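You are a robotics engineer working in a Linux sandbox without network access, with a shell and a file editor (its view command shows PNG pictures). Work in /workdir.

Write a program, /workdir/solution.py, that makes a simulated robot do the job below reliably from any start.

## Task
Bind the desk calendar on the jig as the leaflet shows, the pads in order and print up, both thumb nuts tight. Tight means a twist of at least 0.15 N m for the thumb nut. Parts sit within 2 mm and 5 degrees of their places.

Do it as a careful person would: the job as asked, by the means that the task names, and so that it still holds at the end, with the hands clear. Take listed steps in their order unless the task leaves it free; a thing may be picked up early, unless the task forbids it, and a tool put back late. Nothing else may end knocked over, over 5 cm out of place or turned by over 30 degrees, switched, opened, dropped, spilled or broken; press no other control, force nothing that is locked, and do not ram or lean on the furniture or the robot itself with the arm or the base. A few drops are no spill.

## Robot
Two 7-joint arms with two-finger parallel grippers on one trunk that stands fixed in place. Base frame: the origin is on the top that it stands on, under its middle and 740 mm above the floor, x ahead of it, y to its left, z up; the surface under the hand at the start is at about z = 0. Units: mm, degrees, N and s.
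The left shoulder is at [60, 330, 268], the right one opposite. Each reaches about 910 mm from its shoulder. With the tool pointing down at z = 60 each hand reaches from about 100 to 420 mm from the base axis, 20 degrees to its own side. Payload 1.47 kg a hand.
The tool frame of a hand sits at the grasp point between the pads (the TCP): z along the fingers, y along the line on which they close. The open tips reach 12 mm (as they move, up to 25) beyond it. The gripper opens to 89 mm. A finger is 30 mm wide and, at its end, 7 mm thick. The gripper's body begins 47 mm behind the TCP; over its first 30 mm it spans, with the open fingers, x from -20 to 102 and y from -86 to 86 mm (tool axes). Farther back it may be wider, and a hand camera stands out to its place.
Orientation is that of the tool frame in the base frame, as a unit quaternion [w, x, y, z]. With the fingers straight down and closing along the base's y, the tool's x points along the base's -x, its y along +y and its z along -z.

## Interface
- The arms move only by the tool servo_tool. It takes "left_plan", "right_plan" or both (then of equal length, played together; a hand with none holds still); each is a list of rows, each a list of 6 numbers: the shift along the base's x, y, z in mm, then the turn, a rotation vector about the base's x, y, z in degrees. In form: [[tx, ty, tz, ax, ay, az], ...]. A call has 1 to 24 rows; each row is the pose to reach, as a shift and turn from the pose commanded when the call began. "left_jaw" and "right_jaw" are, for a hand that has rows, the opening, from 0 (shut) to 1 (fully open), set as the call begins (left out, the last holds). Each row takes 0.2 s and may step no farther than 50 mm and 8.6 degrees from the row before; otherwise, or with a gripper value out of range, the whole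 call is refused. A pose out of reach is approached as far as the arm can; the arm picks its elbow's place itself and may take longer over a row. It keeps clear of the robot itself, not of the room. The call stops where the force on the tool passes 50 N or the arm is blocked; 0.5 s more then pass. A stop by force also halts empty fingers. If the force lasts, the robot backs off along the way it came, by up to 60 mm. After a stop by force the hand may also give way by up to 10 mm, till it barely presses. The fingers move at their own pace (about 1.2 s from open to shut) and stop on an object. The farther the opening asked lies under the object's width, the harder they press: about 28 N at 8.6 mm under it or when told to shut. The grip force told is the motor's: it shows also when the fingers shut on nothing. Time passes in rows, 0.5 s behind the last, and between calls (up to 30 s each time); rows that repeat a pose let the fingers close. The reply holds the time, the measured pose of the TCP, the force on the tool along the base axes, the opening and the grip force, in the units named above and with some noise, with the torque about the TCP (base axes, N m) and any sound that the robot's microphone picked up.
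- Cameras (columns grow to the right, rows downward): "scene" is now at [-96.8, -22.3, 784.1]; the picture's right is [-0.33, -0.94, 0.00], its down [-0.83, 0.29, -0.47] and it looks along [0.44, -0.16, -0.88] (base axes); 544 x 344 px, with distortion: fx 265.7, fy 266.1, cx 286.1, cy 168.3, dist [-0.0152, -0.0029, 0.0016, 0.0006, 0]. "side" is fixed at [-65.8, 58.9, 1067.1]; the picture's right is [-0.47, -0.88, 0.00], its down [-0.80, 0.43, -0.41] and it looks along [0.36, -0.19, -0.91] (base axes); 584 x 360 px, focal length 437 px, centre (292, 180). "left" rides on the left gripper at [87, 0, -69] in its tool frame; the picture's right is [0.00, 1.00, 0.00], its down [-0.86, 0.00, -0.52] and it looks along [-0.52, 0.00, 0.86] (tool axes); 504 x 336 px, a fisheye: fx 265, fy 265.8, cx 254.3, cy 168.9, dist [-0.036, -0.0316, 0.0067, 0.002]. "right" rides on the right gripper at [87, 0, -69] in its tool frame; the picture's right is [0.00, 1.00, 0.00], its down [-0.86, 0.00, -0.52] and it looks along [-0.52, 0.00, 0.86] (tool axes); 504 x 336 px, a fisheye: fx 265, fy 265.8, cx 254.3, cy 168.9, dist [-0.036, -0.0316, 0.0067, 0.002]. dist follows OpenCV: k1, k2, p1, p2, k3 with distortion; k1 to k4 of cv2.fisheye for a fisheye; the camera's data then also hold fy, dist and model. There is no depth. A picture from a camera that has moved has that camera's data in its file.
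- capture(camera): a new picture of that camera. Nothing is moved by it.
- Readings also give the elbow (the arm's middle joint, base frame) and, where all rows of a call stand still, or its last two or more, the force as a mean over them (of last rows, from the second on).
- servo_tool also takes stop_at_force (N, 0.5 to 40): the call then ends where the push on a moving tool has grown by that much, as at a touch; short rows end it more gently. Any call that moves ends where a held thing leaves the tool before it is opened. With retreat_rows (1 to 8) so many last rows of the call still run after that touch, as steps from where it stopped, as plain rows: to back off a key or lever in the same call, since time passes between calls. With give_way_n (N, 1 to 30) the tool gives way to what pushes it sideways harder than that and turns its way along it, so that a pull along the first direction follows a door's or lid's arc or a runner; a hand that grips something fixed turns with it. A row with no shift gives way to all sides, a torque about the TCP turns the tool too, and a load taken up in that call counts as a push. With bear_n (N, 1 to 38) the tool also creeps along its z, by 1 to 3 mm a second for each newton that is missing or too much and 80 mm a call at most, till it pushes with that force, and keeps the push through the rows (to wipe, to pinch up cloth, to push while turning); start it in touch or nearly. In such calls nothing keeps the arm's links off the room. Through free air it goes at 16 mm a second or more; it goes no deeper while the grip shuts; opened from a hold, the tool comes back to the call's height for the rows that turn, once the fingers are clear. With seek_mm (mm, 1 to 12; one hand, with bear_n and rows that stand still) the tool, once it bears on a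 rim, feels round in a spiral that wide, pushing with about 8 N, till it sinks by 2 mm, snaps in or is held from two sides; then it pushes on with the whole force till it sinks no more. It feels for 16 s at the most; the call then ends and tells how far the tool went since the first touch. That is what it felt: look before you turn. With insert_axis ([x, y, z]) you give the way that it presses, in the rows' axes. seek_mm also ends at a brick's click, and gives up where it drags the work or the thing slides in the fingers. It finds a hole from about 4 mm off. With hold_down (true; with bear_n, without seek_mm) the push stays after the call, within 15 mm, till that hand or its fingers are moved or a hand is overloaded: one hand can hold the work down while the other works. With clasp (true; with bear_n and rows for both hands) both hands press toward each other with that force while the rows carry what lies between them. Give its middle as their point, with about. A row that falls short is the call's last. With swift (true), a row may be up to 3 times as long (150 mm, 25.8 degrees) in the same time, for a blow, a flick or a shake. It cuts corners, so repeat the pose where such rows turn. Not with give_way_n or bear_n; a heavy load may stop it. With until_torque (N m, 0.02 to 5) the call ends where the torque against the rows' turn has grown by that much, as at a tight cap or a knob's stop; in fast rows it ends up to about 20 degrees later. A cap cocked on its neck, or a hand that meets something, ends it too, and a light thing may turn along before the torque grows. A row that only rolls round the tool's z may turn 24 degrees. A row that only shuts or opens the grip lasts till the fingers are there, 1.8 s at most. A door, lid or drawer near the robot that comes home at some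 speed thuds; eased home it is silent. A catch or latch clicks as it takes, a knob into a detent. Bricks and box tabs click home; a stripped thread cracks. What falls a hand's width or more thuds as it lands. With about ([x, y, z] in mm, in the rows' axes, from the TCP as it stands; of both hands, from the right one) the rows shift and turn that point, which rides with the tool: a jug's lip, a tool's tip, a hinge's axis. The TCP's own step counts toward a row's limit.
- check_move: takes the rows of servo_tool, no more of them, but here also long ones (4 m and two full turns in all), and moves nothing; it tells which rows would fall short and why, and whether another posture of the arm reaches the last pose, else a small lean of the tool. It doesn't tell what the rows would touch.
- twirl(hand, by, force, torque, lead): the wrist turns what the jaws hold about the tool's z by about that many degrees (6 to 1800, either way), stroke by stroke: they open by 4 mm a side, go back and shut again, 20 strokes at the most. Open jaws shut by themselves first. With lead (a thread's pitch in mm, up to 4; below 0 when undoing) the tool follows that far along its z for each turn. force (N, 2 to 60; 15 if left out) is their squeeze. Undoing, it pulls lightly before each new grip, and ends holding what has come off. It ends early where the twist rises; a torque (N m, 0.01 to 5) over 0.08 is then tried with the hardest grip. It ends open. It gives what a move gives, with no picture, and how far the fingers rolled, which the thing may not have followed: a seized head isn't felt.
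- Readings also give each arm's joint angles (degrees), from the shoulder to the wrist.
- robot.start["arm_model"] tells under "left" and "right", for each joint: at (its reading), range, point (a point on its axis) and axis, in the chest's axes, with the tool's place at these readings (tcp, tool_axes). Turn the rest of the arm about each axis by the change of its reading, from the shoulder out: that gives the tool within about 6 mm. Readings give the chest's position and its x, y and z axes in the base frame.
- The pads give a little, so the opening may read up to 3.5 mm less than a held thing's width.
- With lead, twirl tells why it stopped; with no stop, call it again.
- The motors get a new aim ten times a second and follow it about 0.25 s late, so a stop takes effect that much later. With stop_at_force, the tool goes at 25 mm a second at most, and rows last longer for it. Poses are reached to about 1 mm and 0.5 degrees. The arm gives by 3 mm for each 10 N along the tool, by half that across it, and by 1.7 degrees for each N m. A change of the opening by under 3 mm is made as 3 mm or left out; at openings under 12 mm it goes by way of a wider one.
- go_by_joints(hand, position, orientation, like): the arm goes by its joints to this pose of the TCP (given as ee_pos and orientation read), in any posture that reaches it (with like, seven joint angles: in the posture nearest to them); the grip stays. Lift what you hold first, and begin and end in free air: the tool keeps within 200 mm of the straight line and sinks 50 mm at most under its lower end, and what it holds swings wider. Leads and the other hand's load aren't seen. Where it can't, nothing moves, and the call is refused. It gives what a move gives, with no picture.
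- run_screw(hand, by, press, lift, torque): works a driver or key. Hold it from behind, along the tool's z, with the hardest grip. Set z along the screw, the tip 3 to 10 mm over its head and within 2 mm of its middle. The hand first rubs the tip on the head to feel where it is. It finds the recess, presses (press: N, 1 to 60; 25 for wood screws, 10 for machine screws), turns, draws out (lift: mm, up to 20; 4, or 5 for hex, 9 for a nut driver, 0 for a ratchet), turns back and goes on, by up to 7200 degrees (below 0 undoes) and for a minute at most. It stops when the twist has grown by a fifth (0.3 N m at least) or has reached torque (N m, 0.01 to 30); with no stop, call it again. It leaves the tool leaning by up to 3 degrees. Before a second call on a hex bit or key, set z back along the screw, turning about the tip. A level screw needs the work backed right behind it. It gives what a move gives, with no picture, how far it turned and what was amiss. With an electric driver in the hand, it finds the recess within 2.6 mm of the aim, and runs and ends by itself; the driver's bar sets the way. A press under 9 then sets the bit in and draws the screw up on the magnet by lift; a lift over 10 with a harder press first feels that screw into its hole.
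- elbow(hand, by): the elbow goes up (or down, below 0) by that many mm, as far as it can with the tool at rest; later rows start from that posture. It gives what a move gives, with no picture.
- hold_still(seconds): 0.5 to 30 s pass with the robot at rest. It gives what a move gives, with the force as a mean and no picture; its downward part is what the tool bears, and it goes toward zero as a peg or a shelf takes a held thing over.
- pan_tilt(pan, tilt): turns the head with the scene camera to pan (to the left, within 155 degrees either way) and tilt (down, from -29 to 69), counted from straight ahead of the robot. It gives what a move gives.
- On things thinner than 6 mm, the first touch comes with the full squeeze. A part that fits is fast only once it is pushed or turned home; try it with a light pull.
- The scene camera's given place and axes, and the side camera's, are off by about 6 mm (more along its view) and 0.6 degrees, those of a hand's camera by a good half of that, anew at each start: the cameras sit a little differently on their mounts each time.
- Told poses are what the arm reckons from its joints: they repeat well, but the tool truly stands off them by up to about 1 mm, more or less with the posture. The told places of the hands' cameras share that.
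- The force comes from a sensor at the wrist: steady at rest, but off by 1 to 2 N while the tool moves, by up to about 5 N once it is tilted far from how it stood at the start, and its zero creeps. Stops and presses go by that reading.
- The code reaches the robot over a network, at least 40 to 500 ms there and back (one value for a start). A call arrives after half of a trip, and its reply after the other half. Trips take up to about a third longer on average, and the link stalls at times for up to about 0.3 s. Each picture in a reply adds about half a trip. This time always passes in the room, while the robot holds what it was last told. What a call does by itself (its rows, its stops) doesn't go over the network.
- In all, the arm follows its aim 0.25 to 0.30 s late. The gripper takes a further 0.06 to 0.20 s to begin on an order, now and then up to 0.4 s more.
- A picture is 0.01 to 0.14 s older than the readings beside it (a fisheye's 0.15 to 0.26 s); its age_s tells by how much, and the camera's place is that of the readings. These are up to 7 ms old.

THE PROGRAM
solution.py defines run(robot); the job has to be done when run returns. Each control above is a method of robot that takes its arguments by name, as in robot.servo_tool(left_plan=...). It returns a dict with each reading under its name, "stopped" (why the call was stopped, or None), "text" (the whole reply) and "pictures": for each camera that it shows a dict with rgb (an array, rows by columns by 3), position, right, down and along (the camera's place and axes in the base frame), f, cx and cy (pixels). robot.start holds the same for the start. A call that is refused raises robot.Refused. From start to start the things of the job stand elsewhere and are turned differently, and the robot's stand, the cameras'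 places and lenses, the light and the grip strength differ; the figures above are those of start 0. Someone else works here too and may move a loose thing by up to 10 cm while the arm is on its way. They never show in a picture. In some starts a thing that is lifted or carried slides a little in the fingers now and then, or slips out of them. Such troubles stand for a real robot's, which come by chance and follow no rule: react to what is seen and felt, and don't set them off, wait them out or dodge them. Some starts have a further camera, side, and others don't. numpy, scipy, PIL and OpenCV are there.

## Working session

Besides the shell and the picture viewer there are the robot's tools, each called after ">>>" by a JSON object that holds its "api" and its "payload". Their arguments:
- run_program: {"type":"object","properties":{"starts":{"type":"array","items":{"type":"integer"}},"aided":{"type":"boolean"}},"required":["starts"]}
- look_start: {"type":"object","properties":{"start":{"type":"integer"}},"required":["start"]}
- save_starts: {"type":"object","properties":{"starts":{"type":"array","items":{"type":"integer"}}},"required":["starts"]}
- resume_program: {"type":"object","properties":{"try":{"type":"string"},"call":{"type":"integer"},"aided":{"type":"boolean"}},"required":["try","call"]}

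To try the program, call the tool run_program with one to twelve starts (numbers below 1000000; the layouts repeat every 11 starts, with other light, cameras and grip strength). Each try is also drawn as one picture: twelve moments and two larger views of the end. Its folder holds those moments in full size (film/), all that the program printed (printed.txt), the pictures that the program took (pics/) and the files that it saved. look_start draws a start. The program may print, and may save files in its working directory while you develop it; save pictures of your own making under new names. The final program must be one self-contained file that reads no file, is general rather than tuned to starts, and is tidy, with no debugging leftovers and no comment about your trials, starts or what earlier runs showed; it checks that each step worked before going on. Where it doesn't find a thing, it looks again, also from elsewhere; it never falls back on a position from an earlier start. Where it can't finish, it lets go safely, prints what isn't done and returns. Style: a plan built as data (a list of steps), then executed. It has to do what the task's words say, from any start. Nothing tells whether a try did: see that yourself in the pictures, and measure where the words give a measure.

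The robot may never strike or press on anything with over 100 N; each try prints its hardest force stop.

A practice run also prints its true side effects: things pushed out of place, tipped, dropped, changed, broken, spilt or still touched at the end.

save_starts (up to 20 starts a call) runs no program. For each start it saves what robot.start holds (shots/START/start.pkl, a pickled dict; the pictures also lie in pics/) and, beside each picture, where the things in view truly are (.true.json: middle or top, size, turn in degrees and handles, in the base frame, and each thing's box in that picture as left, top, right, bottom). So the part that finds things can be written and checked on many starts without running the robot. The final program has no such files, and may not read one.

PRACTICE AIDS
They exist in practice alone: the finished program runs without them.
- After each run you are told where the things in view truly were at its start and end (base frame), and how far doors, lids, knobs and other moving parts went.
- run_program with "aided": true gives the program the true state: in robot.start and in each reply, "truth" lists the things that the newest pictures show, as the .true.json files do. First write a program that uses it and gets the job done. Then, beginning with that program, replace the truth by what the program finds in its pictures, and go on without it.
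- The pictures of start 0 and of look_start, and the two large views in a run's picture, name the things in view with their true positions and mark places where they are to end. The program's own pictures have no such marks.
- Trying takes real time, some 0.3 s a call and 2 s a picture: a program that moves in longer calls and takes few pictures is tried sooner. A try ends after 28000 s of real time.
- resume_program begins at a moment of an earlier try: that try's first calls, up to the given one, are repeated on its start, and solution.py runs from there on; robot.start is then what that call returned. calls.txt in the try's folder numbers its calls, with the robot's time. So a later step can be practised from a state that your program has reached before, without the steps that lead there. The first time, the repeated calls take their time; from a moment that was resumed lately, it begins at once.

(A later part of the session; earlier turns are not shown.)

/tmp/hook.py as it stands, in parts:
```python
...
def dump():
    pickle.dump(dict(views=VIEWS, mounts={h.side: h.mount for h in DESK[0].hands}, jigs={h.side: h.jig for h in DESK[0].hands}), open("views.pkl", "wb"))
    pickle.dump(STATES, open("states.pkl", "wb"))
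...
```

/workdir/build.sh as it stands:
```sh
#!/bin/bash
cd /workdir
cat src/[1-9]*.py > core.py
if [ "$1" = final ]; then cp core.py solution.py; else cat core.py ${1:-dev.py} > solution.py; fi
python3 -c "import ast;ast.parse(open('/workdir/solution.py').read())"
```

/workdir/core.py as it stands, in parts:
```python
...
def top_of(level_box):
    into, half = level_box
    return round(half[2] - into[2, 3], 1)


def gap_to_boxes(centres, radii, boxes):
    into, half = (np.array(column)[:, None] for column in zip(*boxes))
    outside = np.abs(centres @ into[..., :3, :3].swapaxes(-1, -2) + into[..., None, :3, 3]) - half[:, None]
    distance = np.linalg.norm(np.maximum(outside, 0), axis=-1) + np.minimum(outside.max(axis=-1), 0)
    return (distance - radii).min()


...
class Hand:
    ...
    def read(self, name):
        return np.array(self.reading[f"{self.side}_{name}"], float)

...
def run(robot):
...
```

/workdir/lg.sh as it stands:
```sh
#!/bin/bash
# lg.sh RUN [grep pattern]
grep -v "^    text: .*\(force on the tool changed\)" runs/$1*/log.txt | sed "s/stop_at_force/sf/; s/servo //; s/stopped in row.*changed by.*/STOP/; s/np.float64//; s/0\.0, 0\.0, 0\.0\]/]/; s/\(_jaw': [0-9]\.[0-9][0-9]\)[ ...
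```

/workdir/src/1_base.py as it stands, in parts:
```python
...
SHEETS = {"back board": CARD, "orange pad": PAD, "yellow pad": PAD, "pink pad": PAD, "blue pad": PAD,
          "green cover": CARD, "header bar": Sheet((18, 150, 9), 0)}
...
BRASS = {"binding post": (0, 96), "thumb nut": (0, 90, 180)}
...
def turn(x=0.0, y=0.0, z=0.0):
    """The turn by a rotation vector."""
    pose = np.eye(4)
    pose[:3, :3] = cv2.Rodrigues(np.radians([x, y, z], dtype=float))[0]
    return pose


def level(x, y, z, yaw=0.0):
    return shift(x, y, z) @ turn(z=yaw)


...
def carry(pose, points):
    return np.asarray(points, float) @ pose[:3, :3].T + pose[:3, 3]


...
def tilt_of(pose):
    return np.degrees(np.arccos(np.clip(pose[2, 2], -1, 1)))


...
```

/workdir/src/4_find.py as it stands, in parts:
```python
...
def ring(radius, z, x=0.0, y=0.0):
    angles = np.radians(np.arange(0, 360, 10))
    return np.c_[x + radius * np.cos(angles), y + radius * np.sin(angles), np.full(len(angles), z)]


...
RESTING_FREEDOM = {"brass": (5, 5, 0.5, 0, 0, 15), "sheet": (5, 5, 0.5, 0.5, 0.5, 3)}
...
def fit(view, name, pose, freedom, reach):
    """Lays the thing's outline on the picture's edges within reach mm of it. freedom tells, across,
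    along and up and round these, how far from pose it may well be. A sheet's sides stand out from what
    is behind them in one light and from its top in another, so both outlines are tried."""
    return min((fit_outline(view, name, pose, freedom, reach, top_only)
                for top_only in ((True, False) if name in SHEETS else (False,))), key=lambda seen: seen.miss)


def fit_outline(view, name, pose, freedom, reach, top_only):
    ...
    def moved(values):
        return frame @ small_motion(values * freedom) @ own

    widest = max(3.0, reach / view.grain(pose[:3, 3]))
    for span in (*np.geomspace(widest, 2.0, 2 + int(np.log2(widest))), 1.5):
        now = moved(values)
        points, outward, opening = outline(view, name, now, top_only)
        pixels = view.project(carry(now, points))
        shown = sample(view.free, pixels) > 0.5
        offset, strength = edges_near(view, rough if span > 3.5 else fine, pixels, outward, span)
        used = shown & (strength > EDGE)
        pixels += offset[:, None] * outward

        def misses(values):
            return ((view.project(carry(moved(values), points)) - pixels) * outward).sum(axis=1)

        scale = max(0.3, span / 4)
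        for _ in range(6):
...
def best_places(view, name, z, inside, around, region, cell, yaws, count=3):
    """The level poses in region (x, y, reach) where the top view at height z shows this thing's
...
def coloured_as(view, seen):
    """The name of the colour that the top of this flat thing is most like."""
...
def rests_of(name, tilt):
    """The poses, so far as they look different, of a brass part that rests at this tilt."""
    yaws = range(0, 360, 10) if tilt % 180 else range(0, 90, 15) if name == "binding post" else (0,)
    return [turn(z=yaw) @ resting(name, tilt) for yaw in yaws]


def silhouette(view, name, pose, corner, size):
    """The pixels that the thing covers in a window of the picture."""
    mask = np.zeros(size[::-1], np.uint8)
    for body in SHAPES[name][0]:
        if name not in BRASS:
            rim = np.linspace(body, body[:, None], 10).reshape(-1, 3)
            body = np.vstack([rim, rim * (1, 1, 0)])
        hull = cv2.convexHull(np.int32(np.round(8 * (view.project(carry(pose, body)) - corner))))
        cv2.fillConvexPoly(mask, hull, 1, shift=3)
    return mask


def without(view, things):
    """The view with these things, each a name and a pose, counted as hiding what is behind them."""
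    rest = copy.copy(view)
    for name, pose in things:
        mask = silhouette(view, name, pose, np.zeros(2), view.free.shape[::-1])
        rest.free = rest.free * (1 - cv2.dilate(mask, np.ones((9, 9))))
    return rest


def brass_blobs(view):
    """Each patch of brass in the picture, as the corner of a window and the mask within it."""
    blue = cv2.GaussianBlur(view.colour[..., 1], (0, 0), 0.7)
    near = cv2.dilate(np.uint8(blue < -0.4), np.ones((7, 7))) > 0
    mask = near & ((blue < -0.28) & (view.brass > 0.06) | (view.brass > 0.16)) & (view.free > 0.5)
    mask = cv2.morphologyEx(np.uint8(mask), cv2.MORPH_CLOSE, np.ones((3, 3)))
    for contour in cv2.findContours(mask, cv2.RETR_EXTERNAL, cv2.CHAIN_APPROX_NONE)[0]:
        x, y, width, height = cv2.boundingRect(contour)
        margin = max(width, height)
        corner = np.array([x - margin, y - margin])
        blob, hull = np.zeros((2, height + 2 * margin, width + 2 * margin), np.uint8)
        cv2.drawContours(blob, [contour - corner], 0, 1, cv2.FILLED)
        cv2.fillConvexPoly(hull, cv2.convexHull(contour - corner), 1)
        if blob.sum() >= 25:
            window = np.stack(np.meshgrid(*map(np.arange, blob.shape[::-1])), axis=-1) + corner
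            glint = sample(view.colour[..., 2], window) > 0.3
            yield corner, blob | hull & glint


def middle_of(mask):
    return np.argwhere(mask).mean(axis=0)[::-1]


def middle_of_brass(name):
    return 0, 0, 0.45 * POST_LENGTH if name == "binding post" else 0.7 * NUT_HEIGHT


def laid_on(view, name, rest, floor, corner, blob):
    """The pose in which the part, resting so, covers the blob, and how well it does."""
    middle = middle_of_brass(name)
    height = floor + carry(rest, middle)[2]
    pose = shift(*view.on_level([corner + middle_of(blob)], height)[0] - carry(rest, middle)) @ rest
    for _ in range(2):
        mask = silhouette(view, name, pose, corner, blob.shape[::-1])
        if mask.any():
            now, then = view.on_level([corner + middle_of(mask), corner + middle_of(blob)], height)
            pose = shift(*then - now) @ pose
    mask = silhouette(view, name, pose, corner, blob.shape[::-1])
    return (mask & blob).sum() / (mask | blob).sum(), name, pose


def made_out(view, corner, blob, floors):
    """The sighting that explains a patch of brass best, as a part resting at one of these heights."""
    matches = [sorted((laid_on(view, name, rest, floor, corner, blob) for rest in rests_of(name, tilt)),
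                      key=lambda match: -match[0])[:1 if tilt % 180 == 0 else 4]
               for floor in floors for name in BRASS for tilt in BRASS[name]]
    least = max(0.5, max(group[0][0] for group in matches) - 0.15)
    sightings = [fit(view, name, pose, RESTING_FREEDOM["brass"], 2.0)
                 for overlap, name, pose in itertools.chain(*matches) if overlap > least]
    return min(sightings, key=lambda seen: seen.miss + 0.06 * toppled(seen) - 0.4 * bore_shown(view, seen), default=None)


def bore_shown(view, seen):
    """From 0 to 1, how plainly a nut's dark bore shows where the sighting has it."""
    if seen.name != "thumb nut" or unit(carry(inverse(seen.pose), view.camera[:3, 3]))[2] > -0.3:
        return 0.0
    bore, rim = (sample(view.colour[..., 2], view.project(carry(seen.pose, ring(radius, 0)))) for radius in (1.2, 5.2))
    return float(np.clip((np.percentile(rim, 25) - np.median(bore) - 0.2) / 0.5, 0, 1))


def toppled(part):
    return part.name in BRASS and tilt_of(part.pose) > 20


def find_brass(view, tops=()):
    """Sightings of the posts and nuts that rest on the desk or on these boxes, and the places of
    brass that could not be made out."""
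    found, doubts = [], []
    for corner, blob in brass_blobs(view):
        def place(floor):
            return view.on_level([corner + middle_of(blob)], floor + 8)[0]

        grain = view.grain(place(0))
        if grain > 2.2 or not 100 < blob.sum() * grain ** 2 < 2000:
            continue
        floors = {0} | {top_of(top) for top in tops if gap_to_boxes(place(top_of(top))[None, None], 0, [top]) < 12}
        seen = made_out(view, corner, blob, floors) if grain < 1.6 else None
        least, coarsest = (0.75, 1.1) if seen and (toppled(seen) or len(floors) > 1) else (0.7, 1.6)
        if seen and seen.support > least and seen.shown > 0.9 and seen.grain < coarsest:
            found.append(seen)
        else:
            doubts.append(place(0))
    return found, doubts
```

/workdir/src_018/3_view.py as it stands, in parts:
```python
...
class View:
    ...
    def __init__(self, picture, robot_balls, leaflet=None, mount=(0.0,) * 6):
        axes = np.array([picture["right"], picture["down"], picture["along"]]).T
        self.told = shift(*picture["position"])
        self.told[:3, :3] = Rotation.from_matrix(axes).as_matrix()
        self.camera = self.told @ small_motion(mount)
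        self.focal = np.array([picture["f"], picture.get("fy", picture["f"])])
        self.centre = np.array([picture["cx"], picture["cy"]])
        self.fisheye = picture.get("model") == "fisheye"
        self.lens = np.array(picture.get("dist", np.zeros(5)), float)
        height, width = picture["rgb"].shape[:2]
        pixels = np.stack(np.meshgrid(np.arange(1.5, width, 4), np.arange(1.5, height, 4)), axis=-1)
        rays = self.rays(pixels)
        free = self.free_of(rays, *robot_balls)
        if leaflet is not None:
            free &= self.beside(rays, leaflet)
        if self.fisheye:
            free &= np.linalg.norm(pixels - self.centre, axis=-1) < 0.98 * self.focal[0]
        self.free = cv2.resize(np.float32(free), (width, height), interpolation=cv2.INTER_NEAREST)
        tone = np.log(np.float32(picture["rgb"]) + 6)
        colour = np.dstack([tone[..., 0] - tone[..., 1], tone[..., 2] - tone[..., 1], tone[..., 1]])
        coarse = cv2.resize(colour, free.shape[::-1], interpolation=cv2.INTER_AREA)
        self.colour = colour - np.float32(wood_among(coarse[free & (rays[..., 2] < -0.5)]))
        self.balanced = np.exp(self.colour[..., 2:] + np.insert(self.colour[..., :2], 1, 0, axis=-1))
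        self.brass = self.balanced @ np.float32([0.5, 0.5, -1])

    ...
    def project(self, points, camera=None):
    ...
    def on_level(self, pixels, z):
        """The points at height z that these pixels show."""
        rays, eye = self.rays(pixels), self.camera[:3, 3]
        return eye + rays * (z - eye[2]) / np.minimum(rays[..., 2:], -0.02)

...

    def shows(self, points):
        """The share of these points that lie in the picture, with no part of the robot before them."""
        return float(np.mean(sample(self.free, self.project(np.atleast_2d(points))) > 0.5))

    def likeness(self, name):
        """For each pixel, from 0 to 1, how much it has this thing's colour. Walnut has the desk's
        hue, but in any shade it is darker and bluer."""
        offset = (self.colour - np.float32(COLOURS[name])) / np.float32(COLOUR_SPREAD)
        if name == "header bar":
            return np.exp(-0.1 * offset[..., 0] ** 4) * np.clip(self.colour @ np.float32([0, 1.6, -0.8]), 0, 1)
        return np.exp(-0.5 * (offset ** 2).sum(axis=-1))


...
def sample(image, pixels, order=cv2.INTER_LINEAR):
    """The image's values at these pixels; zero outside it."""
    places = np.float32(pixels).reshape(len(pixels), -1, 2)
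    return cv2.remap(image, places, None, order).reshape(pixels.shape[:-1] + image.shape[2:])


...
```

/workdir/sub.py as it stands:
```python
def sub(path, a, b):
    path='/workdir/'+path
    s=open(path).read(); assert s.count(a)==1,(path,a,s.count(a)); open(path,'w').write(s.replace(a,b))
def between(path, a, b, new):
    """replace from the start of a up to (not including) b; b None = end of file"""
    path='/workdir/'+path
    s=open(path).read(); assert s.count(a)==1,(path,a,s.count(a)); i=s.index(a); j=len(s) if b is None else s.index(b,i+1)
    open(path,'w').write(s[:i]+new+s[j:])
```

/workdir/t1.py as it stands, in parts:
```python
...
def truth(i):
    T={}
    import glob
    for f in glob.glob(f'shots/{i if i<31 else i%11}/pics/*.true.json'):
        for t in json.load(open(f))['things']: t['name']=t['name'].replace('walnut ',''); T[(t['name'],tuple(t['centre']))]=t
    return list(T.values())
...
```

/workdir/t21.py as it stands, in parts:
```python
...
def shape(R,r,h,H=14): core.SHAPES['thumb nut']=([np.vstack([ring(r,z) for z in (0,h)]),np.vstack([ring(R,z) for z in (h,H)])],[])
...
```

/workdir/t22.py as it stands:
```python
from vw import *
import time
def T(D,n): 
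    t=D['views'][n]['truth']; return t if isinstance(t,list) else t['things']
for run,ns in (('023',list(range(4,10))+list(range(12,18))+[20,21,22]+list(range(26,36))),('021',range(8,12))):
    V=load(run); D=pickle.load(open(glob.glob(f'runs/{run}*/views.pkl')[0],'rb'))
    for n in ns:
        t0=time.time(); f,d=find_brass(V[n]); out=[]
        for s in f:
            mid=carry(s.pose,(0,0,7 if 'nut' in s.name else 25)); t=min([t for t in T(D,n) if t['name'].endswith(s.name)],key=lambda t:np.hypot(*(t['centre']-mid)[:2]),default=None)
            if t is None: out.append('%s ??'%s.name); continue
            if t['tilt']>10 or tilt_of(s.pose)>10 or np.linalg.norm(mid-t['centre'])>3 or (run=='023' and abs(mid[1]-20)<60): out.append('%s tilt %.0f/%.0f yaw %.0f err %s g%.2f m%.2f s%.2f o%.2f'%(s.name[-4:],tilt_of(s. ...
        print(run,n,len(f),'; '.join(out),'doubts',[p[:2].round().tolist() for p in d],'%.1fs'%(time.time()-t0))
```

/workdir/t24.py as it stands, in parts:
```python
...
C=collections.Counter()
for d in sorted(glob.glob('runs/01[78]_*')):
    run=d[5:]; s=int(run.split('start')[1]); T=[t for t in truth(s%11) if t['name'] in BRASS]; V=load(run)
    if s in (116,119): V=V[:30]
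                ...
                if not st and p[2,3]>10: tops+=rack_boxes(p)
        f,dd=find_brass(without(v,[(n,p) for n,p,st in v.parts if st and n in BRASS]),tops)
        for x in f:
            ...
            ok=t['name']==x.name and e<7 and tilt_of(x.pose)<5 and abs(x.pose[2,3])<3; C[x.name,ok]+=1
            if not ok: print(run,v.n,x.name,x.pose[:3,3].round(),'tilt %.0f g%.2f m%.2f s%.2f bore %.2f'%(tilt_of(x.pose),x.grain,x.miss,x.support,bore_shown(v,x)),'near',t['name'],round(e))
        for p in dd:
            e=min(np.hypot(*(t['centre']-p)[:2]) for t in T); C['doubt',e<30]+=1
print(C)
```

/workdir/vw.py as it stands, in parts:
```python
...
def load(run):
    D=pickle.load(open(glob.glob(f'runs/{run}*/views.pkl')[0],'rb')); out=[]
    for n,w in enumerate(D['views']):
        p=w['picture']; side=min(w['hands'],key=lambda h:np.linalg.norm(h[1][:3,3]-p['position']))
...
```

View /tmp/m.png

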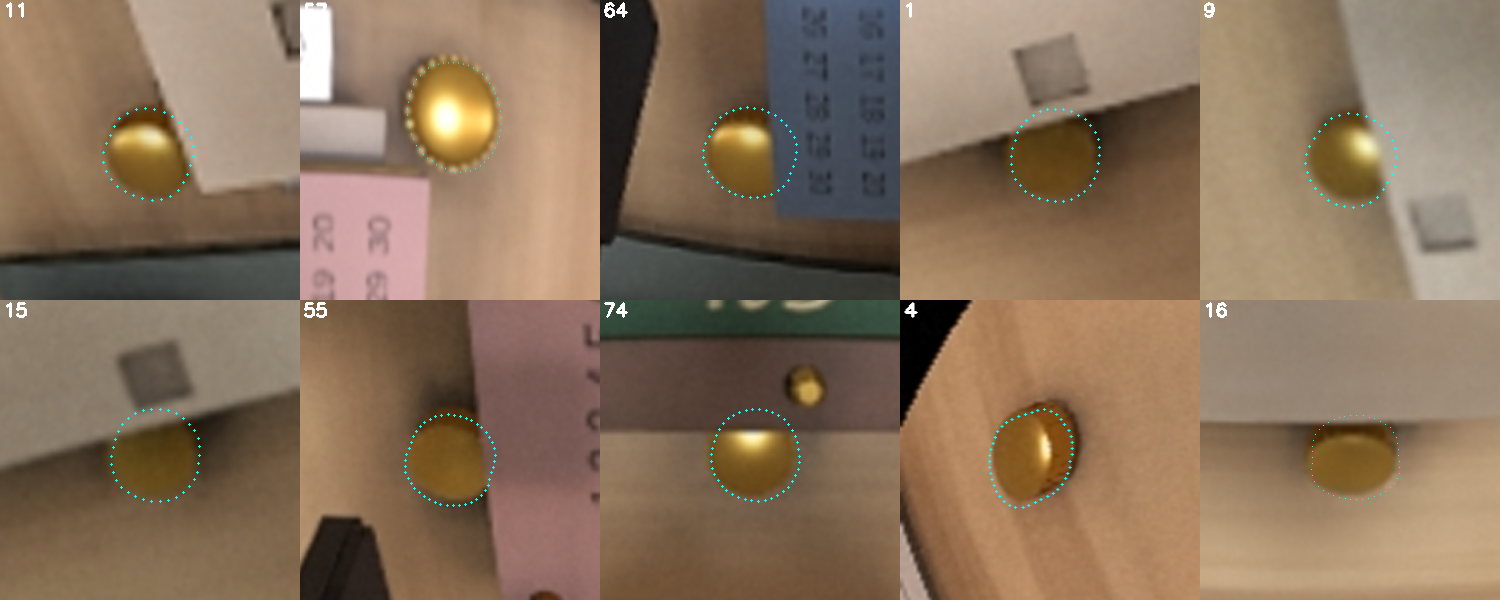

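```bash
cd /workdir && cat > /tmp/e.py <<'E'
from sub import *
sub('src/3_view.py','''        self.lens = np.array(picture.get("dist", np.zeros(5)), float)
''','''        self.lens = np.array(picture.get("dist", np.zeros(5)), float)
        self.screens = []   # boxes that hide what is behind them
''')
between('src/3_view.py','    def shows(','    def likeness(','''    def shows(self, points):
        """Which of these points lie in the picture, with neither the robot nor a screen before them."""
        shown = sample(self.free, self.project(points)) > 0.5
        for into, half in self.screens:
            eye = carry(into, self.camera[:3, 3])
            faces = (np.outer((-1, 1), half + (2, 2, -1))[:, None] - eye) / (carry(into, points) - eye + 1e-9)
            shown &= faces.min(axis=0).max(axis=1) > np.minimum(faces.max(axis=0).min(axis=1), 1)
        return shown

''')
sub('src/4_find.py','''        shown = sample(view.free, pixels) > 0.5
''','''        shown = view.shows(carry(now, points))
''')
between('src/4_find.py','def without(','def brass_blobs(','''def without(view, things, screens=()):
    """The view with these things, each a name and a pose, blotted out, and with these screens."""
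    rest = copy.copy(view)
    rest.screens = screens
    for name, pose in things:
        mask = silhouette(view, name, pose, np.zeros(2), view.free.shape[::-1])
        rest.free = rest.free * (1 - cv2.dilate(mask, np.ones((9, 9))))
    return rest


''')
sub('src/4_find.py','''        if name not in BRASS:
            rim = np.linspace(body, body[:, None], 10).reshape(-1, 3)
            body = np.vstack([rim, rim * (1, 1, 0)])
''','')
sub('src/4_find.py','''    """The pixels that the thing covers in a window of the picture."""''','''    """The pixels that a brass part covers in a window of the picture."""''')
sub('src/4_find.py','''seen.miss + 0.06 * toppled(seen) - 0.4 * bore_shown(view, seen), default=None)''','''seen.miss + 0.18 * toppled(seen) - 0.5 * bore_shown(view, seen), default=None)''')
sub('src/4_find.py','''    bore, rim = (sample(view.colour[..., 2], view.project(carry(seen.pose, ring(radius, 0)))) for radius in (1.2, 5.2))
    return float(np.clip((np.percentile(rim, 25) - np.median(bore) - 0.2) / 0.5, 0, 1))''','''    bore, rim = (sample(view.colour[..., 2], view.project(carry(seen.pose, ring(radius, 0)))) for radius in (1.4, 5.2))
    return float(np.clip((np.percentile(rim, 25) - np.percentile(bore, 15) - 0.25) / 0.5, 0, 1))''')
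between('src/4_find.py','def find_brass(',None,'''def find_brass(view):
    """Sightings of the posts and nuts that rest on the desk or on the view's screens, and the places
    of brass that could not be made out."""
    found, doubts = [], []
    for corner, blob in brass_blobs(view):
        def place(floor):
            return view.on_level([corner + middle_of(blob)], floor + 8)

        grain = view.grain(place(0))
        if grain > 2.2 or not 100 < blob.sum() * grain ** 2 < 2000:
            continue
        floors = {0} | {top_of(top) for top in view.screens if gap_to_boxes(place(top_of(top))[None], 0, [top]) < 8.5}
        seen = made_out(view, corner, blob, floors) if grain < 1.6 else None
        support, shown, coarsest = (0.75, 0.9, 1.1) if seen and toppled(seen) else (0.7, 0.8, 1.6)
        if seen and seen.support > support and seen.shown > shown and seen.grain < coarsest:
            found.append(seen)
        else:
            doubts.append(place(max(floors))[0])
    return found, doubts
''')
sub('t24.py','''find_brass(without(v,[(n,p) for n,p,st in v.parts if st and n in BRASS]),tops)''','''find_brass(without(v,[(n,p) for n,p,st in v.parts if st and n in BRASS],tops))''')
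s=open('t24.py').read()
s=s.replace("for d in sorted(glob.glob('runs/01[78]_*')):\n","def job(d):\n    C=collections.Counter()\n").replace("print(C)\n","    return C\nfrom multiprocessing import Pool\nwith Pool(2) as P: print(sum(P.map(job,sorted(glob.glob('runs/01[78]_*')),1),C))\n").replace("if not ok: print(","if not ok and (x.name!='binding post' or x.pose[2,3]<25) and e<50: print(")
open('t24.py','w').write(s)
E
python3 /tmp/e.py && ./build.sh final && export OMP_NUM_THREADS=1 OPENBLAS_NUM_THREADS=1 && python3 t22.py | cut -c1-40 | tr '\n' '|' ; echo; time python3 t24.py
```

```text
023 4 1  nut tilt 90/83 yaw -131 err [0.|023 5 2  nut tilt 90/83 yaw -139 err [0.|023 6 0  doubts [[234.0, -262.0], [372.0|023 7 1  nut tilt 90/83 yaw -137 err [0.|023 8 1  nut tilt 90/83 yaw -137 err [ 0|023 9 1  nut tilt 90/83 yaw -136 err [1.|023 12 1  nut tilt 0/180 yaw 7 err [-1.1|023 13 2  nut tilt 180/180 yaw 2 err [-0|023 14 1  nut tilt 180/180 yaw 3 err [-0|023 15 1  nut tilt 180/180 yaw -4 err [ |023 16 1  nut tilt 180/180 yaw 9 err [0.|023 17 1  nut tilt 180/180 yaw 8 err [ 1|023 20 0  doubts [[543.0, -393.0], [402.|023 21 2  nut tilt 90/90 yaw 79 err [ 0.|023 22 1  nut tilt 90/90 yaw 88 err [ 0.|023 26 1  nut tilt 0/0 yaw -2 err [-0.4 |023 27 2  nut tilt 0/0 yaw -1 err [ 1.1 |023 28 1  nut tilt 0/0 yaw -3 err [ 0.  |023 29 1  nut tilt 0/0 yaw -10 err [ 0.2|023 30 0  doubts [[369.0, 46.0]] 0.3s|023 31 0  doubts [[368.0, 15.0]] 0.2s|023 32 2  nut tilt 0/0 yaw -5 err [ 0.1 |023 33 2  nut tilt 0/0 yaw 6 err [ 1.1 -|023 34 1  nut tilt 0/0 yaw -1 err [ 0.6 |023 35 1  nut tilt 0/0 yaw -4 err [ 0.2 |021 8 1  doubts [[373.0, 207.0], [241.0,|021 9 2 post tilt 96/95 yaw -126 err [-0|021 10 2 post tilt 96/95 yaw -126 err [-|021 11 2 post tilt 96/95 yaw -126 err [-|
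018_start113 86 thumb nut [ 293. -126.    7.] tilt 0 g0.84 m0.32 s0.98 bore 0.00 near thumb nut 5
018_start120 57 thumb nut [ 466. -291.   -0.] tilt 0 g1.40 m0.40 s0.84 bore 0.00 near thumb nut 8
018_start120 69 thumb nut [476.   1.  -0.] tilt 0 g1.36 m0.36 s0.95 bore 0.00 near thumb nut 10
Counter({('thumb nut', np.True_): 516, ('doubt', np.False_): 341, ('binding post', np.True_): 301, ('doubt', np.True_): 252, ('thumb nut', False): 22, ('binding post', np.False_): 11})
real	3m34.525s
user	6m34.366s
sys	0m6.631s
```

```bash
cd /workdir && cat > /tmp/e.py <<'E'
from sub import *
between('src/4_find.py','def made_out(','def bore_shown(','''def made_out(view, corner, blob, floors):
    """The sighting that explains a patch of brass best, as a part resting at one of these heights."""
    matches = []
    for floor, name in itertools.product(floors, BRASS):
        for tilt in BRASS[name]:
            laid = [laid_on(view, name, rest, floor, corner, blob) for rest in rests_of(name, tilt)]
            laid.sort(key=lambda match: -match[0])
            matches += [(overlap, name, pose, floor) for overlap, pose in laid[:4 if tilt % 180 else 1]]
    least, readings = max(0.5, max(match[0] for match in matches) - 0.15), []
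    for overlap, name, pose, floor in matches:
        foot = np.array([[[*carry(pose, middle_of_brass(name))[:2], floor + 4]]])
        if overlap > least and all(gap_to_boxes(foot, 0, [screen]) > 0 for screen in view.screens):
            seen = fit(view, name, pose, RESTING_FREEDOM["brass"], 2.0)
            readings.append((seen.miss + 0.18 * toppled(seen) + 0.15 * (floor > 0) - 0.5 * bore_shown(view, seen), seen))
    return min(readings, key=lambda reading: reading[0], default=(0, None))[1]


''')
sub('src/4_find.py','''    return (mask & blob).sum() / (mask | blob).sum(), name, pose''','''    return (mask & blob).sum() / (mask | blob).sum(), pose''')
sub('src/4_find.py','''    """The pose in which the part, resting so, covers the blob, and how well it does."""''','''    """How well the part, resting so, can cover the blob, and the pose in which it does."""''')
E
python3 /tmp/e.py && ./build.sh final && cat > t27.py <<'E'
# sheets: level fit against free fit
from vw import *
from multiprocessing import Pool
def aslant(view,seen):
    return min((fit(view,seen.name,seen.pose@turn(x=a,y=b),(8,8,12,12,15,6),4.0) for a,b in ((0,0),(0,15),(0,-15),(10,0),(-10,0))),key=lambda s:s.miss)
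def one(v,t,tag):
    n=t['name']; h=SHEETS[n].size[2]; c=np.array(t['centre']); z=10 if n!='header bar' else 0
    if v.grain(c)>1.45 or not v.shows(c[None])[0]: return None
    width,length,height=SHEETS[n].size
    places=best_places(v,n,z+height,lambda u,w:(np.abs(u)<=width/2)&(np.abs(w)<=length/2),lambda u,w:(np.abs(u)<=width/2+10)&(np.abs(w)<=length/2+10),(c[0],c[1],100),3.0,np.arange(-90,90,4),1)
    S=[fit(v,n,p@level(0,0,-height,way),(10,10,5,0,0,10),6.0) for sc,p in places if sc>.15 for way in (0,180)]
    if not S: return (tag,v.n,n,t.get('tilt',0),None)
    s=max(S,key=lambda s:s.support+s.openings); f=min((aslant(v,x) for x in S),key=lambda s:s.miss)
    if f.shown<.5: return None
    return (tag,v.n,n,t.get('tilt',0),(s.grain,s.shown,s.miss,s.support,s.openings,f.miss,f.support,f.openings,tilt_of(f.pose),*(carry(f.pose,(0,0,h/2))-c),coloured_as(v,f)==n))
def job(run):
    s=int(run.split('start')[1]); V=load(run); D=pickle.load(open(glob.glob(f'runs/{run}*/views.pkl')[0],'rb')); out=[]
    for v in V[1:]:
        if v.hand[4]: continue
        if run.startswith('021'): T=[t for t in D['views'][v.n]['truth'] or [] if t['name'] in SHEETS and t['tilt']>2]
        else: T=[t for t in truth(s%11) if t['name'] in SHEETS and not any(q[0]==t['name'] and (q[2] or np.hypot(*(q[1][:2,3]-t['centre'][:2]))>20) for q in v.parts) and v.n%3==0]
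        out+=[one(v,t,run) for t in T]
    return [o for o in out if o]
if __name__=='__main__':
    with Pool(2) as P: R=sum(P.map(job,['021_start114','018_start111','018_start117','018_start120','017_start1'],1),[])
    pickle.dump(R,open('/tmp/sheets.pkl','wb'))
    for r in R:
        if r[3]>2: print(r[1:4],r[4] and np.array(r[4]))
    A=np.array([r[4] for r in R if r[3]<2 and r[4] and r[4][3]>.8 and r[4][4]>.7]); print(len(A),len(R))
    for q in (5,50,90,98,100): print(q,np.percentile(np.c_[A[:,2],A[:,2]-A[:,5],A[:,8],np.abs(A[:,9:12])],q,axis=0))
E
export OMP_NUM_THREADS=1 OPENBLAS_NUM_THREADS=1; time python3 t27.py
```

```text
(16, 'green cover', 10) [ 1.12  1.    0.42  0.9   0.58  0.29  0.98  0.88 10.19 -0.23  0.51  0.78  1.  ]
(17, 'green cover', 10) [ 0.97  0.84  0.54  0.73  0.71  0.24  0.95  0.96  9.83  0.04 -0.06 -0.14  1.  ]
(18, 'green cover', 10) [ 0.81  1.    0.97  0.37  0.67  0.18  0.99  0.96  9.95  0.08  0.5  -0.83  1.  ]
(19, 'green cover', 10) [ 0.82  0.87  0.64  0.75  0.29  0.36  0.86  1.   10.59  0.39  0.52 -1.24  1.  ]
(20, 'green cover', 10) [ 0.88  0.66  0.58  0.74  0.8   0.31  0.89  1.    9.84 -0.37  1.16  1.94  1.  ]
(24, 'orange pad', 8) [ 1.08  1.    0.54  0.79  0.42  0.17  1.    1.    9.69 -0.08  0.01 -0.61  1.  ]
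(24, 'green cover', 10) [ 1.35  1.    0.58  0.74  0.67  0.47  0.81  0.71  9.99 -0.02  1.01 -0.19  1.  ]
(25, 'orange pad', 8) [ 0.98  1.    0.57  0.69  0.67  0.16  0.99  1.    8.71  0.01  0.11 -0.23  1.  ]
(25, 'green cover', 10) [ 0.94  0.96  0.85  0.54  0.71  0.34  0.84  1.   12.06  0.06  0.87 -1.51  1.  ]
(26, 'orange pad', 8) [ 0.8   1.    0.71  0.59  0.7   0.25  0.99  1.    8.71  0.01  0.16 -0.14  1.  ]
(26, 'green cover', 10) [ 0.9   1.    0.85  0.5   0.6   0.21  0.99  0.92 10.31  0.16  0.54 -0.3   1.  ]
(27, 'orange pad', 8) [ 0.84  1.    0.68  0.64  0.54  0.2   0.99  1.    8.3  -0.03  0.39 -0.87  1.  ]
(27, 'green cover', 10) [ 1.03  0.8   0.59  0.71  0.67  0.32  0.95  0.75 10.28 -1.03 -0.55  0.73  1.  ]
70 89
5 [ 0.11 -0.    0.13  0.01  0.05  0.14]
50 [0.19 0.01 0.51 0.31 0.51 0.57]
90 [0.34 0.04 2.99 1.51 1.83 3.57]
98 [0.4  0.07 4.65 3.16 2.88 5.98]
100 [0.43 0.07 9.68 3.89 3.13 7.34]
real	1m26.112s
user	2m32.779s
sys	0m1.840s
```

```bash
cd /workdir && ./lg.sh 018_start111 "" 230 | awk '/===== .*screw_on/{c++} c==1' | head -32; for r in runs/01[78]_*; do echo -n "${r:5} "; grep -A4 "twirl.*torque asked" $r/log.txt | grep "fit inspect" | sed 's/.*nut (\([^|]*\)|.*d \(.*\) shown.*sup \([0-9.]*\).*/\1 \3/' | tr '\n' ';'; grep "fit confirm thumb" $r/log.txt | sed 's/.*d \(.*\) shown.*sup \([0-9.]*\).*/\1 \2/' | tr -s ' ' | tr '\n' ';'; echo; done
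```

```text
===== 22 ('screw_on',) call 356 cpu 81 wall 1359
357 595s r (3, [0.5, 0.3, -35.4, -0.3, 0.0, 0.2])  -> (300.0 -130.5 114.4 | -0.1 0.1 -105.0) F [-0.2, 0.0, -0.1] M [0.01, -0.05, 0.01] o 22.9 
358 capture {'camera': 'right'} view 85
    fit inspect thumb nut (300.0 -129.8 85.4 | -0.8 0.4 -149.9) d [-0.24 -0.11 -0.22  0.57  0.03  0.  ] shown 0.56 sup 1.00 open 0.00 miss 0.31
359 596s r (2, [-0.0, 0.2, -5.4, -0.9, -0.0, -0.2])  -> (299.8 -130.4 109.4 | 0.0 -0.9 -105.0) F [0.1, 0.2, -0.1] M [-0.02, 0.0, 0.02] o 22.9 
360 599s r (16, [0.0, 0.0, -14.0, ]) {'sf': 4.0} -> (300.1 -129.8 102.5 | 0.0 -0.9 -105.0) F [0.0, 0.3, 1.1] M [-0.02, 0.0, 0.02] o 22.9 STOP
361 601s r (8, [0, 0, 0, 0, 0, -64]) {'bear_n': 5} -> (301.2 -130.1 102.5 | 0.0 -1.0 -169.1) F [-1.3, 1.9, 4.1] M [0.11, 0.05, 0.04] o 22.9 
362 604s r (8, [0, 0, 0, 0, 0, -64]) {'bear_n': 5} -> (300.8 -130.4 102.3 | 0.2 -0.7 126.9) F [-0.7, -1.5, 5.0] M [-0.05, -0.02, 0.04] o 22.9 
363 606s r (8, [0, 0, 0, 0, 0, -64]) {'bear_n': 5} -> (300.2 -130.7 101.9 | 0.2 -0.7 62.9) F [-1.1, -0.7, 3.5] M [0.0, 0.04, 0.04] o 22.9 
364 655s twirl r  {'by': 720, 'torque': 0.25, 'lead': 1.0} -> (299.9 -130.5 100.3 | -0.1 -0.2 62.7) F [-0.2, 0.1, 0.1] M [-0.01, -0.05, 0.03] o 34.8 
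    text: fingers rolled: 720.0 | strokes: 5
365 capture {'camera': 'right'} view 86
    fit inspect thumb nut (299.4 -131.5 71.3 | -0.5 -0.5 17.8) d [-0.42 -0.42 -0.02  0.37 -0.64  0.01] shown 1.00 sup 0.89 open 0.00 miss 0.47
366 705s twirl r  {'by': 720, 'torque': 0.25, 'lead': 1.0} -> (299.9 -130.8 97.3 | 0.1 0.5 61.6) F [0.0, 0.1, 0.0] M [-0.03, -0.04, 0.02] o 34.8 
    text: fingers rolled: 720.0 | strokes: 5
367 capture {'camera': 'right'} view 87
    fit inspect thumb nut (299.6 -131.1 68.8 | -0.8 -0.5 16.7) d [ 0.47  0.87  0.45  0.09 -0.68  0.01] shown 1.00 sup 0.84 open 0.00 miss 0.48
368 759s twirl r  {'by': 720, 'torque': 0.25, 'lead': 1.0} -> (300.3 -130.0 96.0 | 0.1 -1.0 -179.4) F [0.1, 0.1, 0.3] M [-0.04, 0.0, 0.01] o 34.5 the twist at the wrist rose to the torque asked for
    text: fingers rolled: 453.0 | strokes: 6 | stopped: the twist at the wrist rose to the torque asked for
369 capture {'camera': 'right'} view 88
    fit inspect thumb nut (301.5 -130.0 67.8 | 0.5 -2.0 135.6) d [1.53 0.15 0.37 0.05 0.44 0.01] shown 1.00 sup 0.99 open 0.00 miss 0.32
370 761s r (4, [0.0, 0.0, 0.0, ]) {'right_jaw': 0.42} -> (300.3 -130.0 96.0 | 0.1 -1.0 -179.4) F [0.0, 0.1, 0.3] M [-0.03, -0.02, 0.01] o 37.7 
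371 763s r (7, [0.0, 0.0, 45.0, ])  -> (299.9 -129.9 141.1 | 0.1 -1.0 -179.4) F [0.0, 0.0, 0.1] M [-0.01, -0.02, 0.01] o 37.7 
372 capture {'camera': 'right'} view 89
    fit confirm thumb nut (301.4 -130.2 68.7 | -0.0 -0.1 -150.2) d [ 1.38 -0.1  -0.25 -0.02  0.05 -0.09] shown 1.00 sup 0.97 open 0.00 miss 0.27
===== 23 ('bind', 'thumb nut', 1) call 372 cpu 82 wall 2096
    choose thumb nut (153.6 -285.9 0.0 | 0.0 0.0 0.0) None
    choose thumb nut (153.6 -285.9 0.0 | 0.0 0.0 0.0) ('left', (0.64), '(161.5 -278.0 31.1 | 0.0 -12.0 -135.0)', [10.0, -28.0, 0.0, 143.0, 0.0, 65.0, 0.0])
373 795s r (2, [0.0, 0.0, 8.9, ])  -> (300.0 -129.7 150.0 | 0.1 -1.0 -179.4) F [0.2, 0.1, 0.3] M [-0.04, 0.0, 0.02] o 37.7 
374 796s go_by r   -> (385.1 -273.3 230.4 | 0.1 0.1 -170.2) F [0.0, 0.4, 0.1] M [-0.09, -0.02, 0.02] o 37.7 
375 hold_still {'seconds': 0.5} view 90
376 801s go_by l   -> (266.0 -94.6 274.2 | -0.2 0.3 -152.3) F [0.4, 0.0, -0.2] M [0.01, 0.06, 0.01] o 33.1 
017_start0 300.8 -132.6 69.6  0.90;298.4 -221.1 68.8  0.74;
017_start1 300.5 -127.6 68.2  0.93;
017_start2 298.5 -129.9 68.1  0.86;298.2 -220.7 68.5  0.95;
018_start111 301.5 -130.0 67.8  0.99;302.1 -219.8 68.5  0.96;[ 1.38 -0.1 -0.25 -0.02 0.05 -0.09] 0.97;[ 1.63 0.15 -0.15 0.41 0.54 0.19] 1.00;
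018_start113 249.5 -81.7 67.9  0.88;249.1 -172.4 68.3  0.78;[-0.45 -0.47 -1.36 0.39 -0.02 -0.13] 0.95;[-0.26 -1.08 -0.88 0.09 0.02 -0.04] 0.84;
018_start114 302.7 -133.6 70.5  0.91;300.3 -222.8 69.0  0.86;[ 0.94 -1.2 -0.14 0.89 0.27 0.07] 1.00;[-0.14 -1.62 -0.49 -0.22 -0.68 -0.06] 0.87;
018_start115 300.4 -132.8 68.9  0.86;296.6 -222.4 70.2  0.67;[ 0.37 -1.49 -0.79 -0.19 -0.12 0.09] 0.95;[-0.66 -0.86 -0.69 0.62 -0.33 -0.06] 0.89;
018_start116 
018_start117 351.6 -132.3 69.4  0.69;353.1 -220.4 69.0  0.93;[ 0.47 -1.29 -0.96 -0.13 -0.63 -0.05] 0.88;[ 0.57 -0.56 -1.62 -0.58 -0.27 -0.06] 0.94;
018_start118 351.5 -129.0 67.9  0.93;[ 1.32 0.21 -0.73 0. -0.25 -0.03] 0.91;[-0.74 -0.47 -1.34 0.67 0.09 0.07] 0.76;
018_start119 349.6 -131.8 68.6  0.94;350.6 -219.3 66.9  0.91;[-0.76 -1.63 0.12 0.69 0. -0.1 ] 0.95;[ 0.28 1.24 -1.12 0.64 0.2 0.01] 0.94;
018_start120 349.4 -133.0 69.1  0.91;351.1 -220.4 67.3  0.95;[ 0.07 -0.89 -1.23 -0.23 -0.29 0.07] 0.95;[ 0.75 -0.12 -1.55 -0.16 -0.58 -0.15] 0.98;
```

```bash
cd /workdir && grep -h "text: fingers rolled" runs/01[5-8]_*/log.txt | sed 's/rolled: [0-9.]*//; s/strokes: [0-9]*//' | sort | uniq -c; ./lg.sh 018_start118 "twirl|text: fing|bear_n|fit inspect thumb|TROUBLE" 200 | tail -22; grep -h "TROUBLE" runs/018_*/log.txt | sort | uniq -c; grep -h "fit inspect" runs/018_*/log.txt | grep -v thumb | awk '{for(i=1;i<=NF;i++) if($i=="sup") print $(i+1)}' | sort -n | head -8 | tr '\n' ' '; grep -h "fit inspect" runs/018_start11[69]/log.txt | sed 's/.*inspect \([a-z ]*\) (.*d \[\(.*\)\] shown.*sup \([0-9.]*\).*/\1 \2 \3/' | awk '{m=0; for(i=3;i<=8;i++){a=$i<0?-$i:$i; if(a>m)m=a}; if(m>1.8) print}' | tr -s ' '
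```

```text
     48     text: fingers  | 
      1     text: fingers  |  | stopped: it turns too hard, or the strokes slip, at about 0.23 N m
     22     text: fingers  |  | stopped: the twist at the wrist rose to the torque asked for
    fit inspect thumb nut (350.7 -220.1 86.0 | -0.1 0.1 30.3) d [ 0.07 -0.03 -0.   -0.03  0.02 -0.  ] shown 0.57 sup 0.98 open 0.00 miss 0.18
422 850s l (8, [0, 0, 0, 0, 0, -64]) {'bear_n': 5} -> (350.4 -220.6 103.1 | 0.1 0.5 116.1) F [0.3, -2.9, 2.2] M [0.04, -0.02, 0.04] o 22.3 
423 852s l (8, [0, 0, 0, 0, 0, -64]) {'bear_n': 5} -> (349.3 -220.4 102.9 | -0.3 0.4 52.3) F [-1.1, -0.9, 4.7] M [0.15, 0.08, 0.04] o 22.3 
424 855s l (8, [0, 0, 0, 0, 0, -64]) {'bear_n': 5} -> (349.3 -220.1 102.7 | 0.1 0.6 -11.6) F [-0.7, -0.1, 4.1] M [0.16, 0.08, 0.04] o 22.3 
425 903s twirl l  {'by': 720, 'torque': 0.25, 'lead': 1.0} -> (350.8 -219.9 101.8 | -0.1 -0.0 -12.1) F [0.2, -1.0, 0.4] M [0.16, 0.02, 0.01] o 34.3 
    text: fingers rolled: 720.0 | strokes: 5
    fit inspect thumb nut (347.5 -219.3 72.1 | -0.1 -0.2 -162.2) d [-3.6   0.85 -0.56  0.12  0.51 -0.  ] shown 1.00 sup 0.81 open 0.00 miss 0.47
427 952s twirl l  {'by': 720, 'torque': 0.25, 'lead': 1.0} -> (350.5 -220.0 100.3 | -0.8 0.4 -12.1) F [0.3, -1.4, 0.4] M [0.22, 0.05, 0.02] o 34.3 
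    text: fingers rolled: 720.0 | strokes: 5
    fit inspect thumb nut (347.1 -219.3 70.7 | 0.4 -0.3 -162.2) d [ 0.18  0.37  0.08  0.14 -0.56  0.  ] shown 1.00 sup 0.80 open 0.00 miss 0.55
429 1004s twirl l  {'by': 720, 'torque': 0.25, 'lead': 1.0} -> (351.7 -220.0 99.2 | -1.1 0.8 -11.5) F [0.1, -0.8, 0.4] M [0.13, 0.01, 0.03] o 34.3 
    text: fingers rolled: 720.0 | strokes: 5
    fit inspect thumb nut (347.1 -219.6 69.5 | 0.3 -0.5 -161.6) d [-0.95 -0.17 -0.09  0.19 -0.29  0.  ] shown 1.00 sup 0.80 open 0.00 miss 0.51
431 1059s twirl l  {'by': 720, 'torque': 0.25, 'lead': 1.0} -> (351.8 -219.9 99.2 | -0.9 0.8 -11.0) F [0.4, -1.3, 0.4] M [0.21, 0.04, 0.03] o 33.6 
    text: fingers rolled: 720.0 | strokes: 5
    fit inspect thumb nut (347.5 -219.6 69.2 | -0.0 -0.5 -161.1) d [ 0.29 -0.21 -0.33  0.07  0.16 -0.  ] shown 1.00 sup 0.71 open 0.00 miss 0.58
433 1120s twirl l  {'by': 720, 'torque': 0.25, 'lead': 1.0} -> (351.7 -220.5 99.0 | -1.3 -0.5 -60.7) F [0.5, -1.2, 0.6] M [0.21, 0.07, 0.04] o 34.3 
    text: fingers rolled: 411.0 | strokes: 8
    fit inspect thumb nut (348.8 -217.8 68.6 | 0.4 -0.0 149.2) d [-0.43 -0.01 -0.3   0.77  0.03 -0.  ] shown 1.00 sup 0.77 open 0.00 miss 0.60
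435 1158s twirl l  {'by': 720, 'torque': 0.25, 'lead': 1.0} -> (350.0 -220.1 99.0 | -0.5 0.3 22.7) F [0.9, -1.5, 0.3] M [0.25, 0.11, 0.03] o 33.6 it turns too hard, or the strokes slip, at about 0.23 
    text: fingers rolled: 244.0 | strokes: 4 | stopped: it turns too hard, or the strokes slip, at about 0.23 N m
    fit inspect thumb nut (347.7 -221.3 69.0 | -0.4 -0.3 -127.4) d [ 1.32  1.12  0.34 -0.2  -0.28  0.  ] shown 1.00 sup 0.73 open 0.00 miss 0.57
      1 !!! TROUBLE it failed 10 times
      1 !!! TROUBLE the back board has been moved
      1 !!! TROUBLE the back board is no longer where it was
      1 !!! TROUBLE the binding post slipped out of the fingers
      2 !!! TROUBLE the blue pad has been moved
      1 !!! TROUBLE the green cover slipped out of the fingers
      2 !!! TROUBLE the header bar has been moved
      2 !!! TROUBLE the orange pad is no longer where it was
      3 !!! TROUBLE the orange pad slipped out of the fingers
      1 !!! TROUBLE the pink pad slipped out of the fingers
      5 !!! TROUBLE the right arm has no free way
      1 !!! TROUBLE the right hand did not get through (out of reach)
     13 !!! TROUBLE the robot refused go_by_joints: it found no way there; nothing moved
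      2 !!! TROUBLE the sheet does not go down the posts
      4 !!! TROUBLE the thumb nut is no longer where it was
      1 !!! TROUBLE the yellow pad slipped out of the fingers
0.73 0.74 0.79 0.81 0.83 0.85 0.85 0.85 blue pad -0.27 0.47 -4.09 -3.05 0.24 0.26 0.73
binding post -0.4 0.17 -0.48 -0.82 -0.15 2.5 1.00
orange pad 0.09 0.85 -2.09 3.92 -0.21 0.4 0.95
```

```bash
cd /workdir && ls runs/018_start118 | head -20; cat runs/018_start118/printed.txt | tail -5; for r in runs/01[78]_*; do echo -n "${r:5} "; ./lg.sh ${r:5} "===== .*screw|bear_n|twirl|fingers rolled" 400 | awk '/screw/{printf " || "; first=1} /bear_n/&&first{match($0,/-> \([^|]*/); split(substr($0,RSTART+4,RLENGTH-4),a," "); z0=a[3]; first=0} /twirl/{match($0,/-> \([^|]*/); split(substr($0,RSTART+4,RLENGTH-4),a," "); printf "%.1f ", z0-a[3]} /fingers rolled/{printf "(%d) ",$4}'; echo; done
```

```text
calls.txt
film
film.png
log.txt
pics
printed.txt
solution.py
states.pkl
views.pkl
Trying again: the orange pad is no longer where it was.
Trying again: the thumb nut is no longer where it was.
The calendar is bound.
calls 442 views 106 time 1168.6 cpu 77
017_start0  || 1.7 (720) 2.9 (720) 3.4 (470)  || 3.1 (720) 4.9 (720) 6.3 (522) 
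017_start1  || 2.0 (720) 4.3 (720) 5.3 (453) 
017_start2  || 2.5 (720) 4.9 (720) 5.8 (435)  || 1.8 (720) 3.8 (720) 4.3 (474) 
018_start111  || 2.2 (720) 5.2 (720) 6.5 (453)  || 2.4 (720) 5.0 (720) 5.7 (458) 
018_start113  || 2.6 (720) 4.6 (720) 5.5 (610)  || 2.8 (720) 4.2 (720) 5.3 (583) 
018_start114  || 0.7 (720) 2.1 (720) 1.2 (447)  || 2.2 (720) 3.3 (720) 3.7 (448) 
018_start115  || 1.9 (720) 3.0 (720) 4.0 (443)  || 2.2 (720) 3.6 (720) 4.3 (529) 
018_start116 
018_start117  || 1.1 (720) 2.1 (720) 3.3 (453)  || 3.6 (720) 5.9 (720) 6.1 (504) 
018_start118  || 2.3 (720) 4.8 (720) 7.6 (720) 7.1 (169)  || 1.3 (720) 2.8 (720) 3.9 (720) 3.9 (720) 4.1 (411) 4.1 (244) 
018_start119  || 2.5 (720) 4.5 (720) 5.0 (423)  || 3.2 (720) 5.9 (720) 7.4 (446) 
018_start120  || 1.5 (720) 2.8 (720) 3.9 (423)  || 3.0 (720) 5.6 (720) 6.7 (423) 
```

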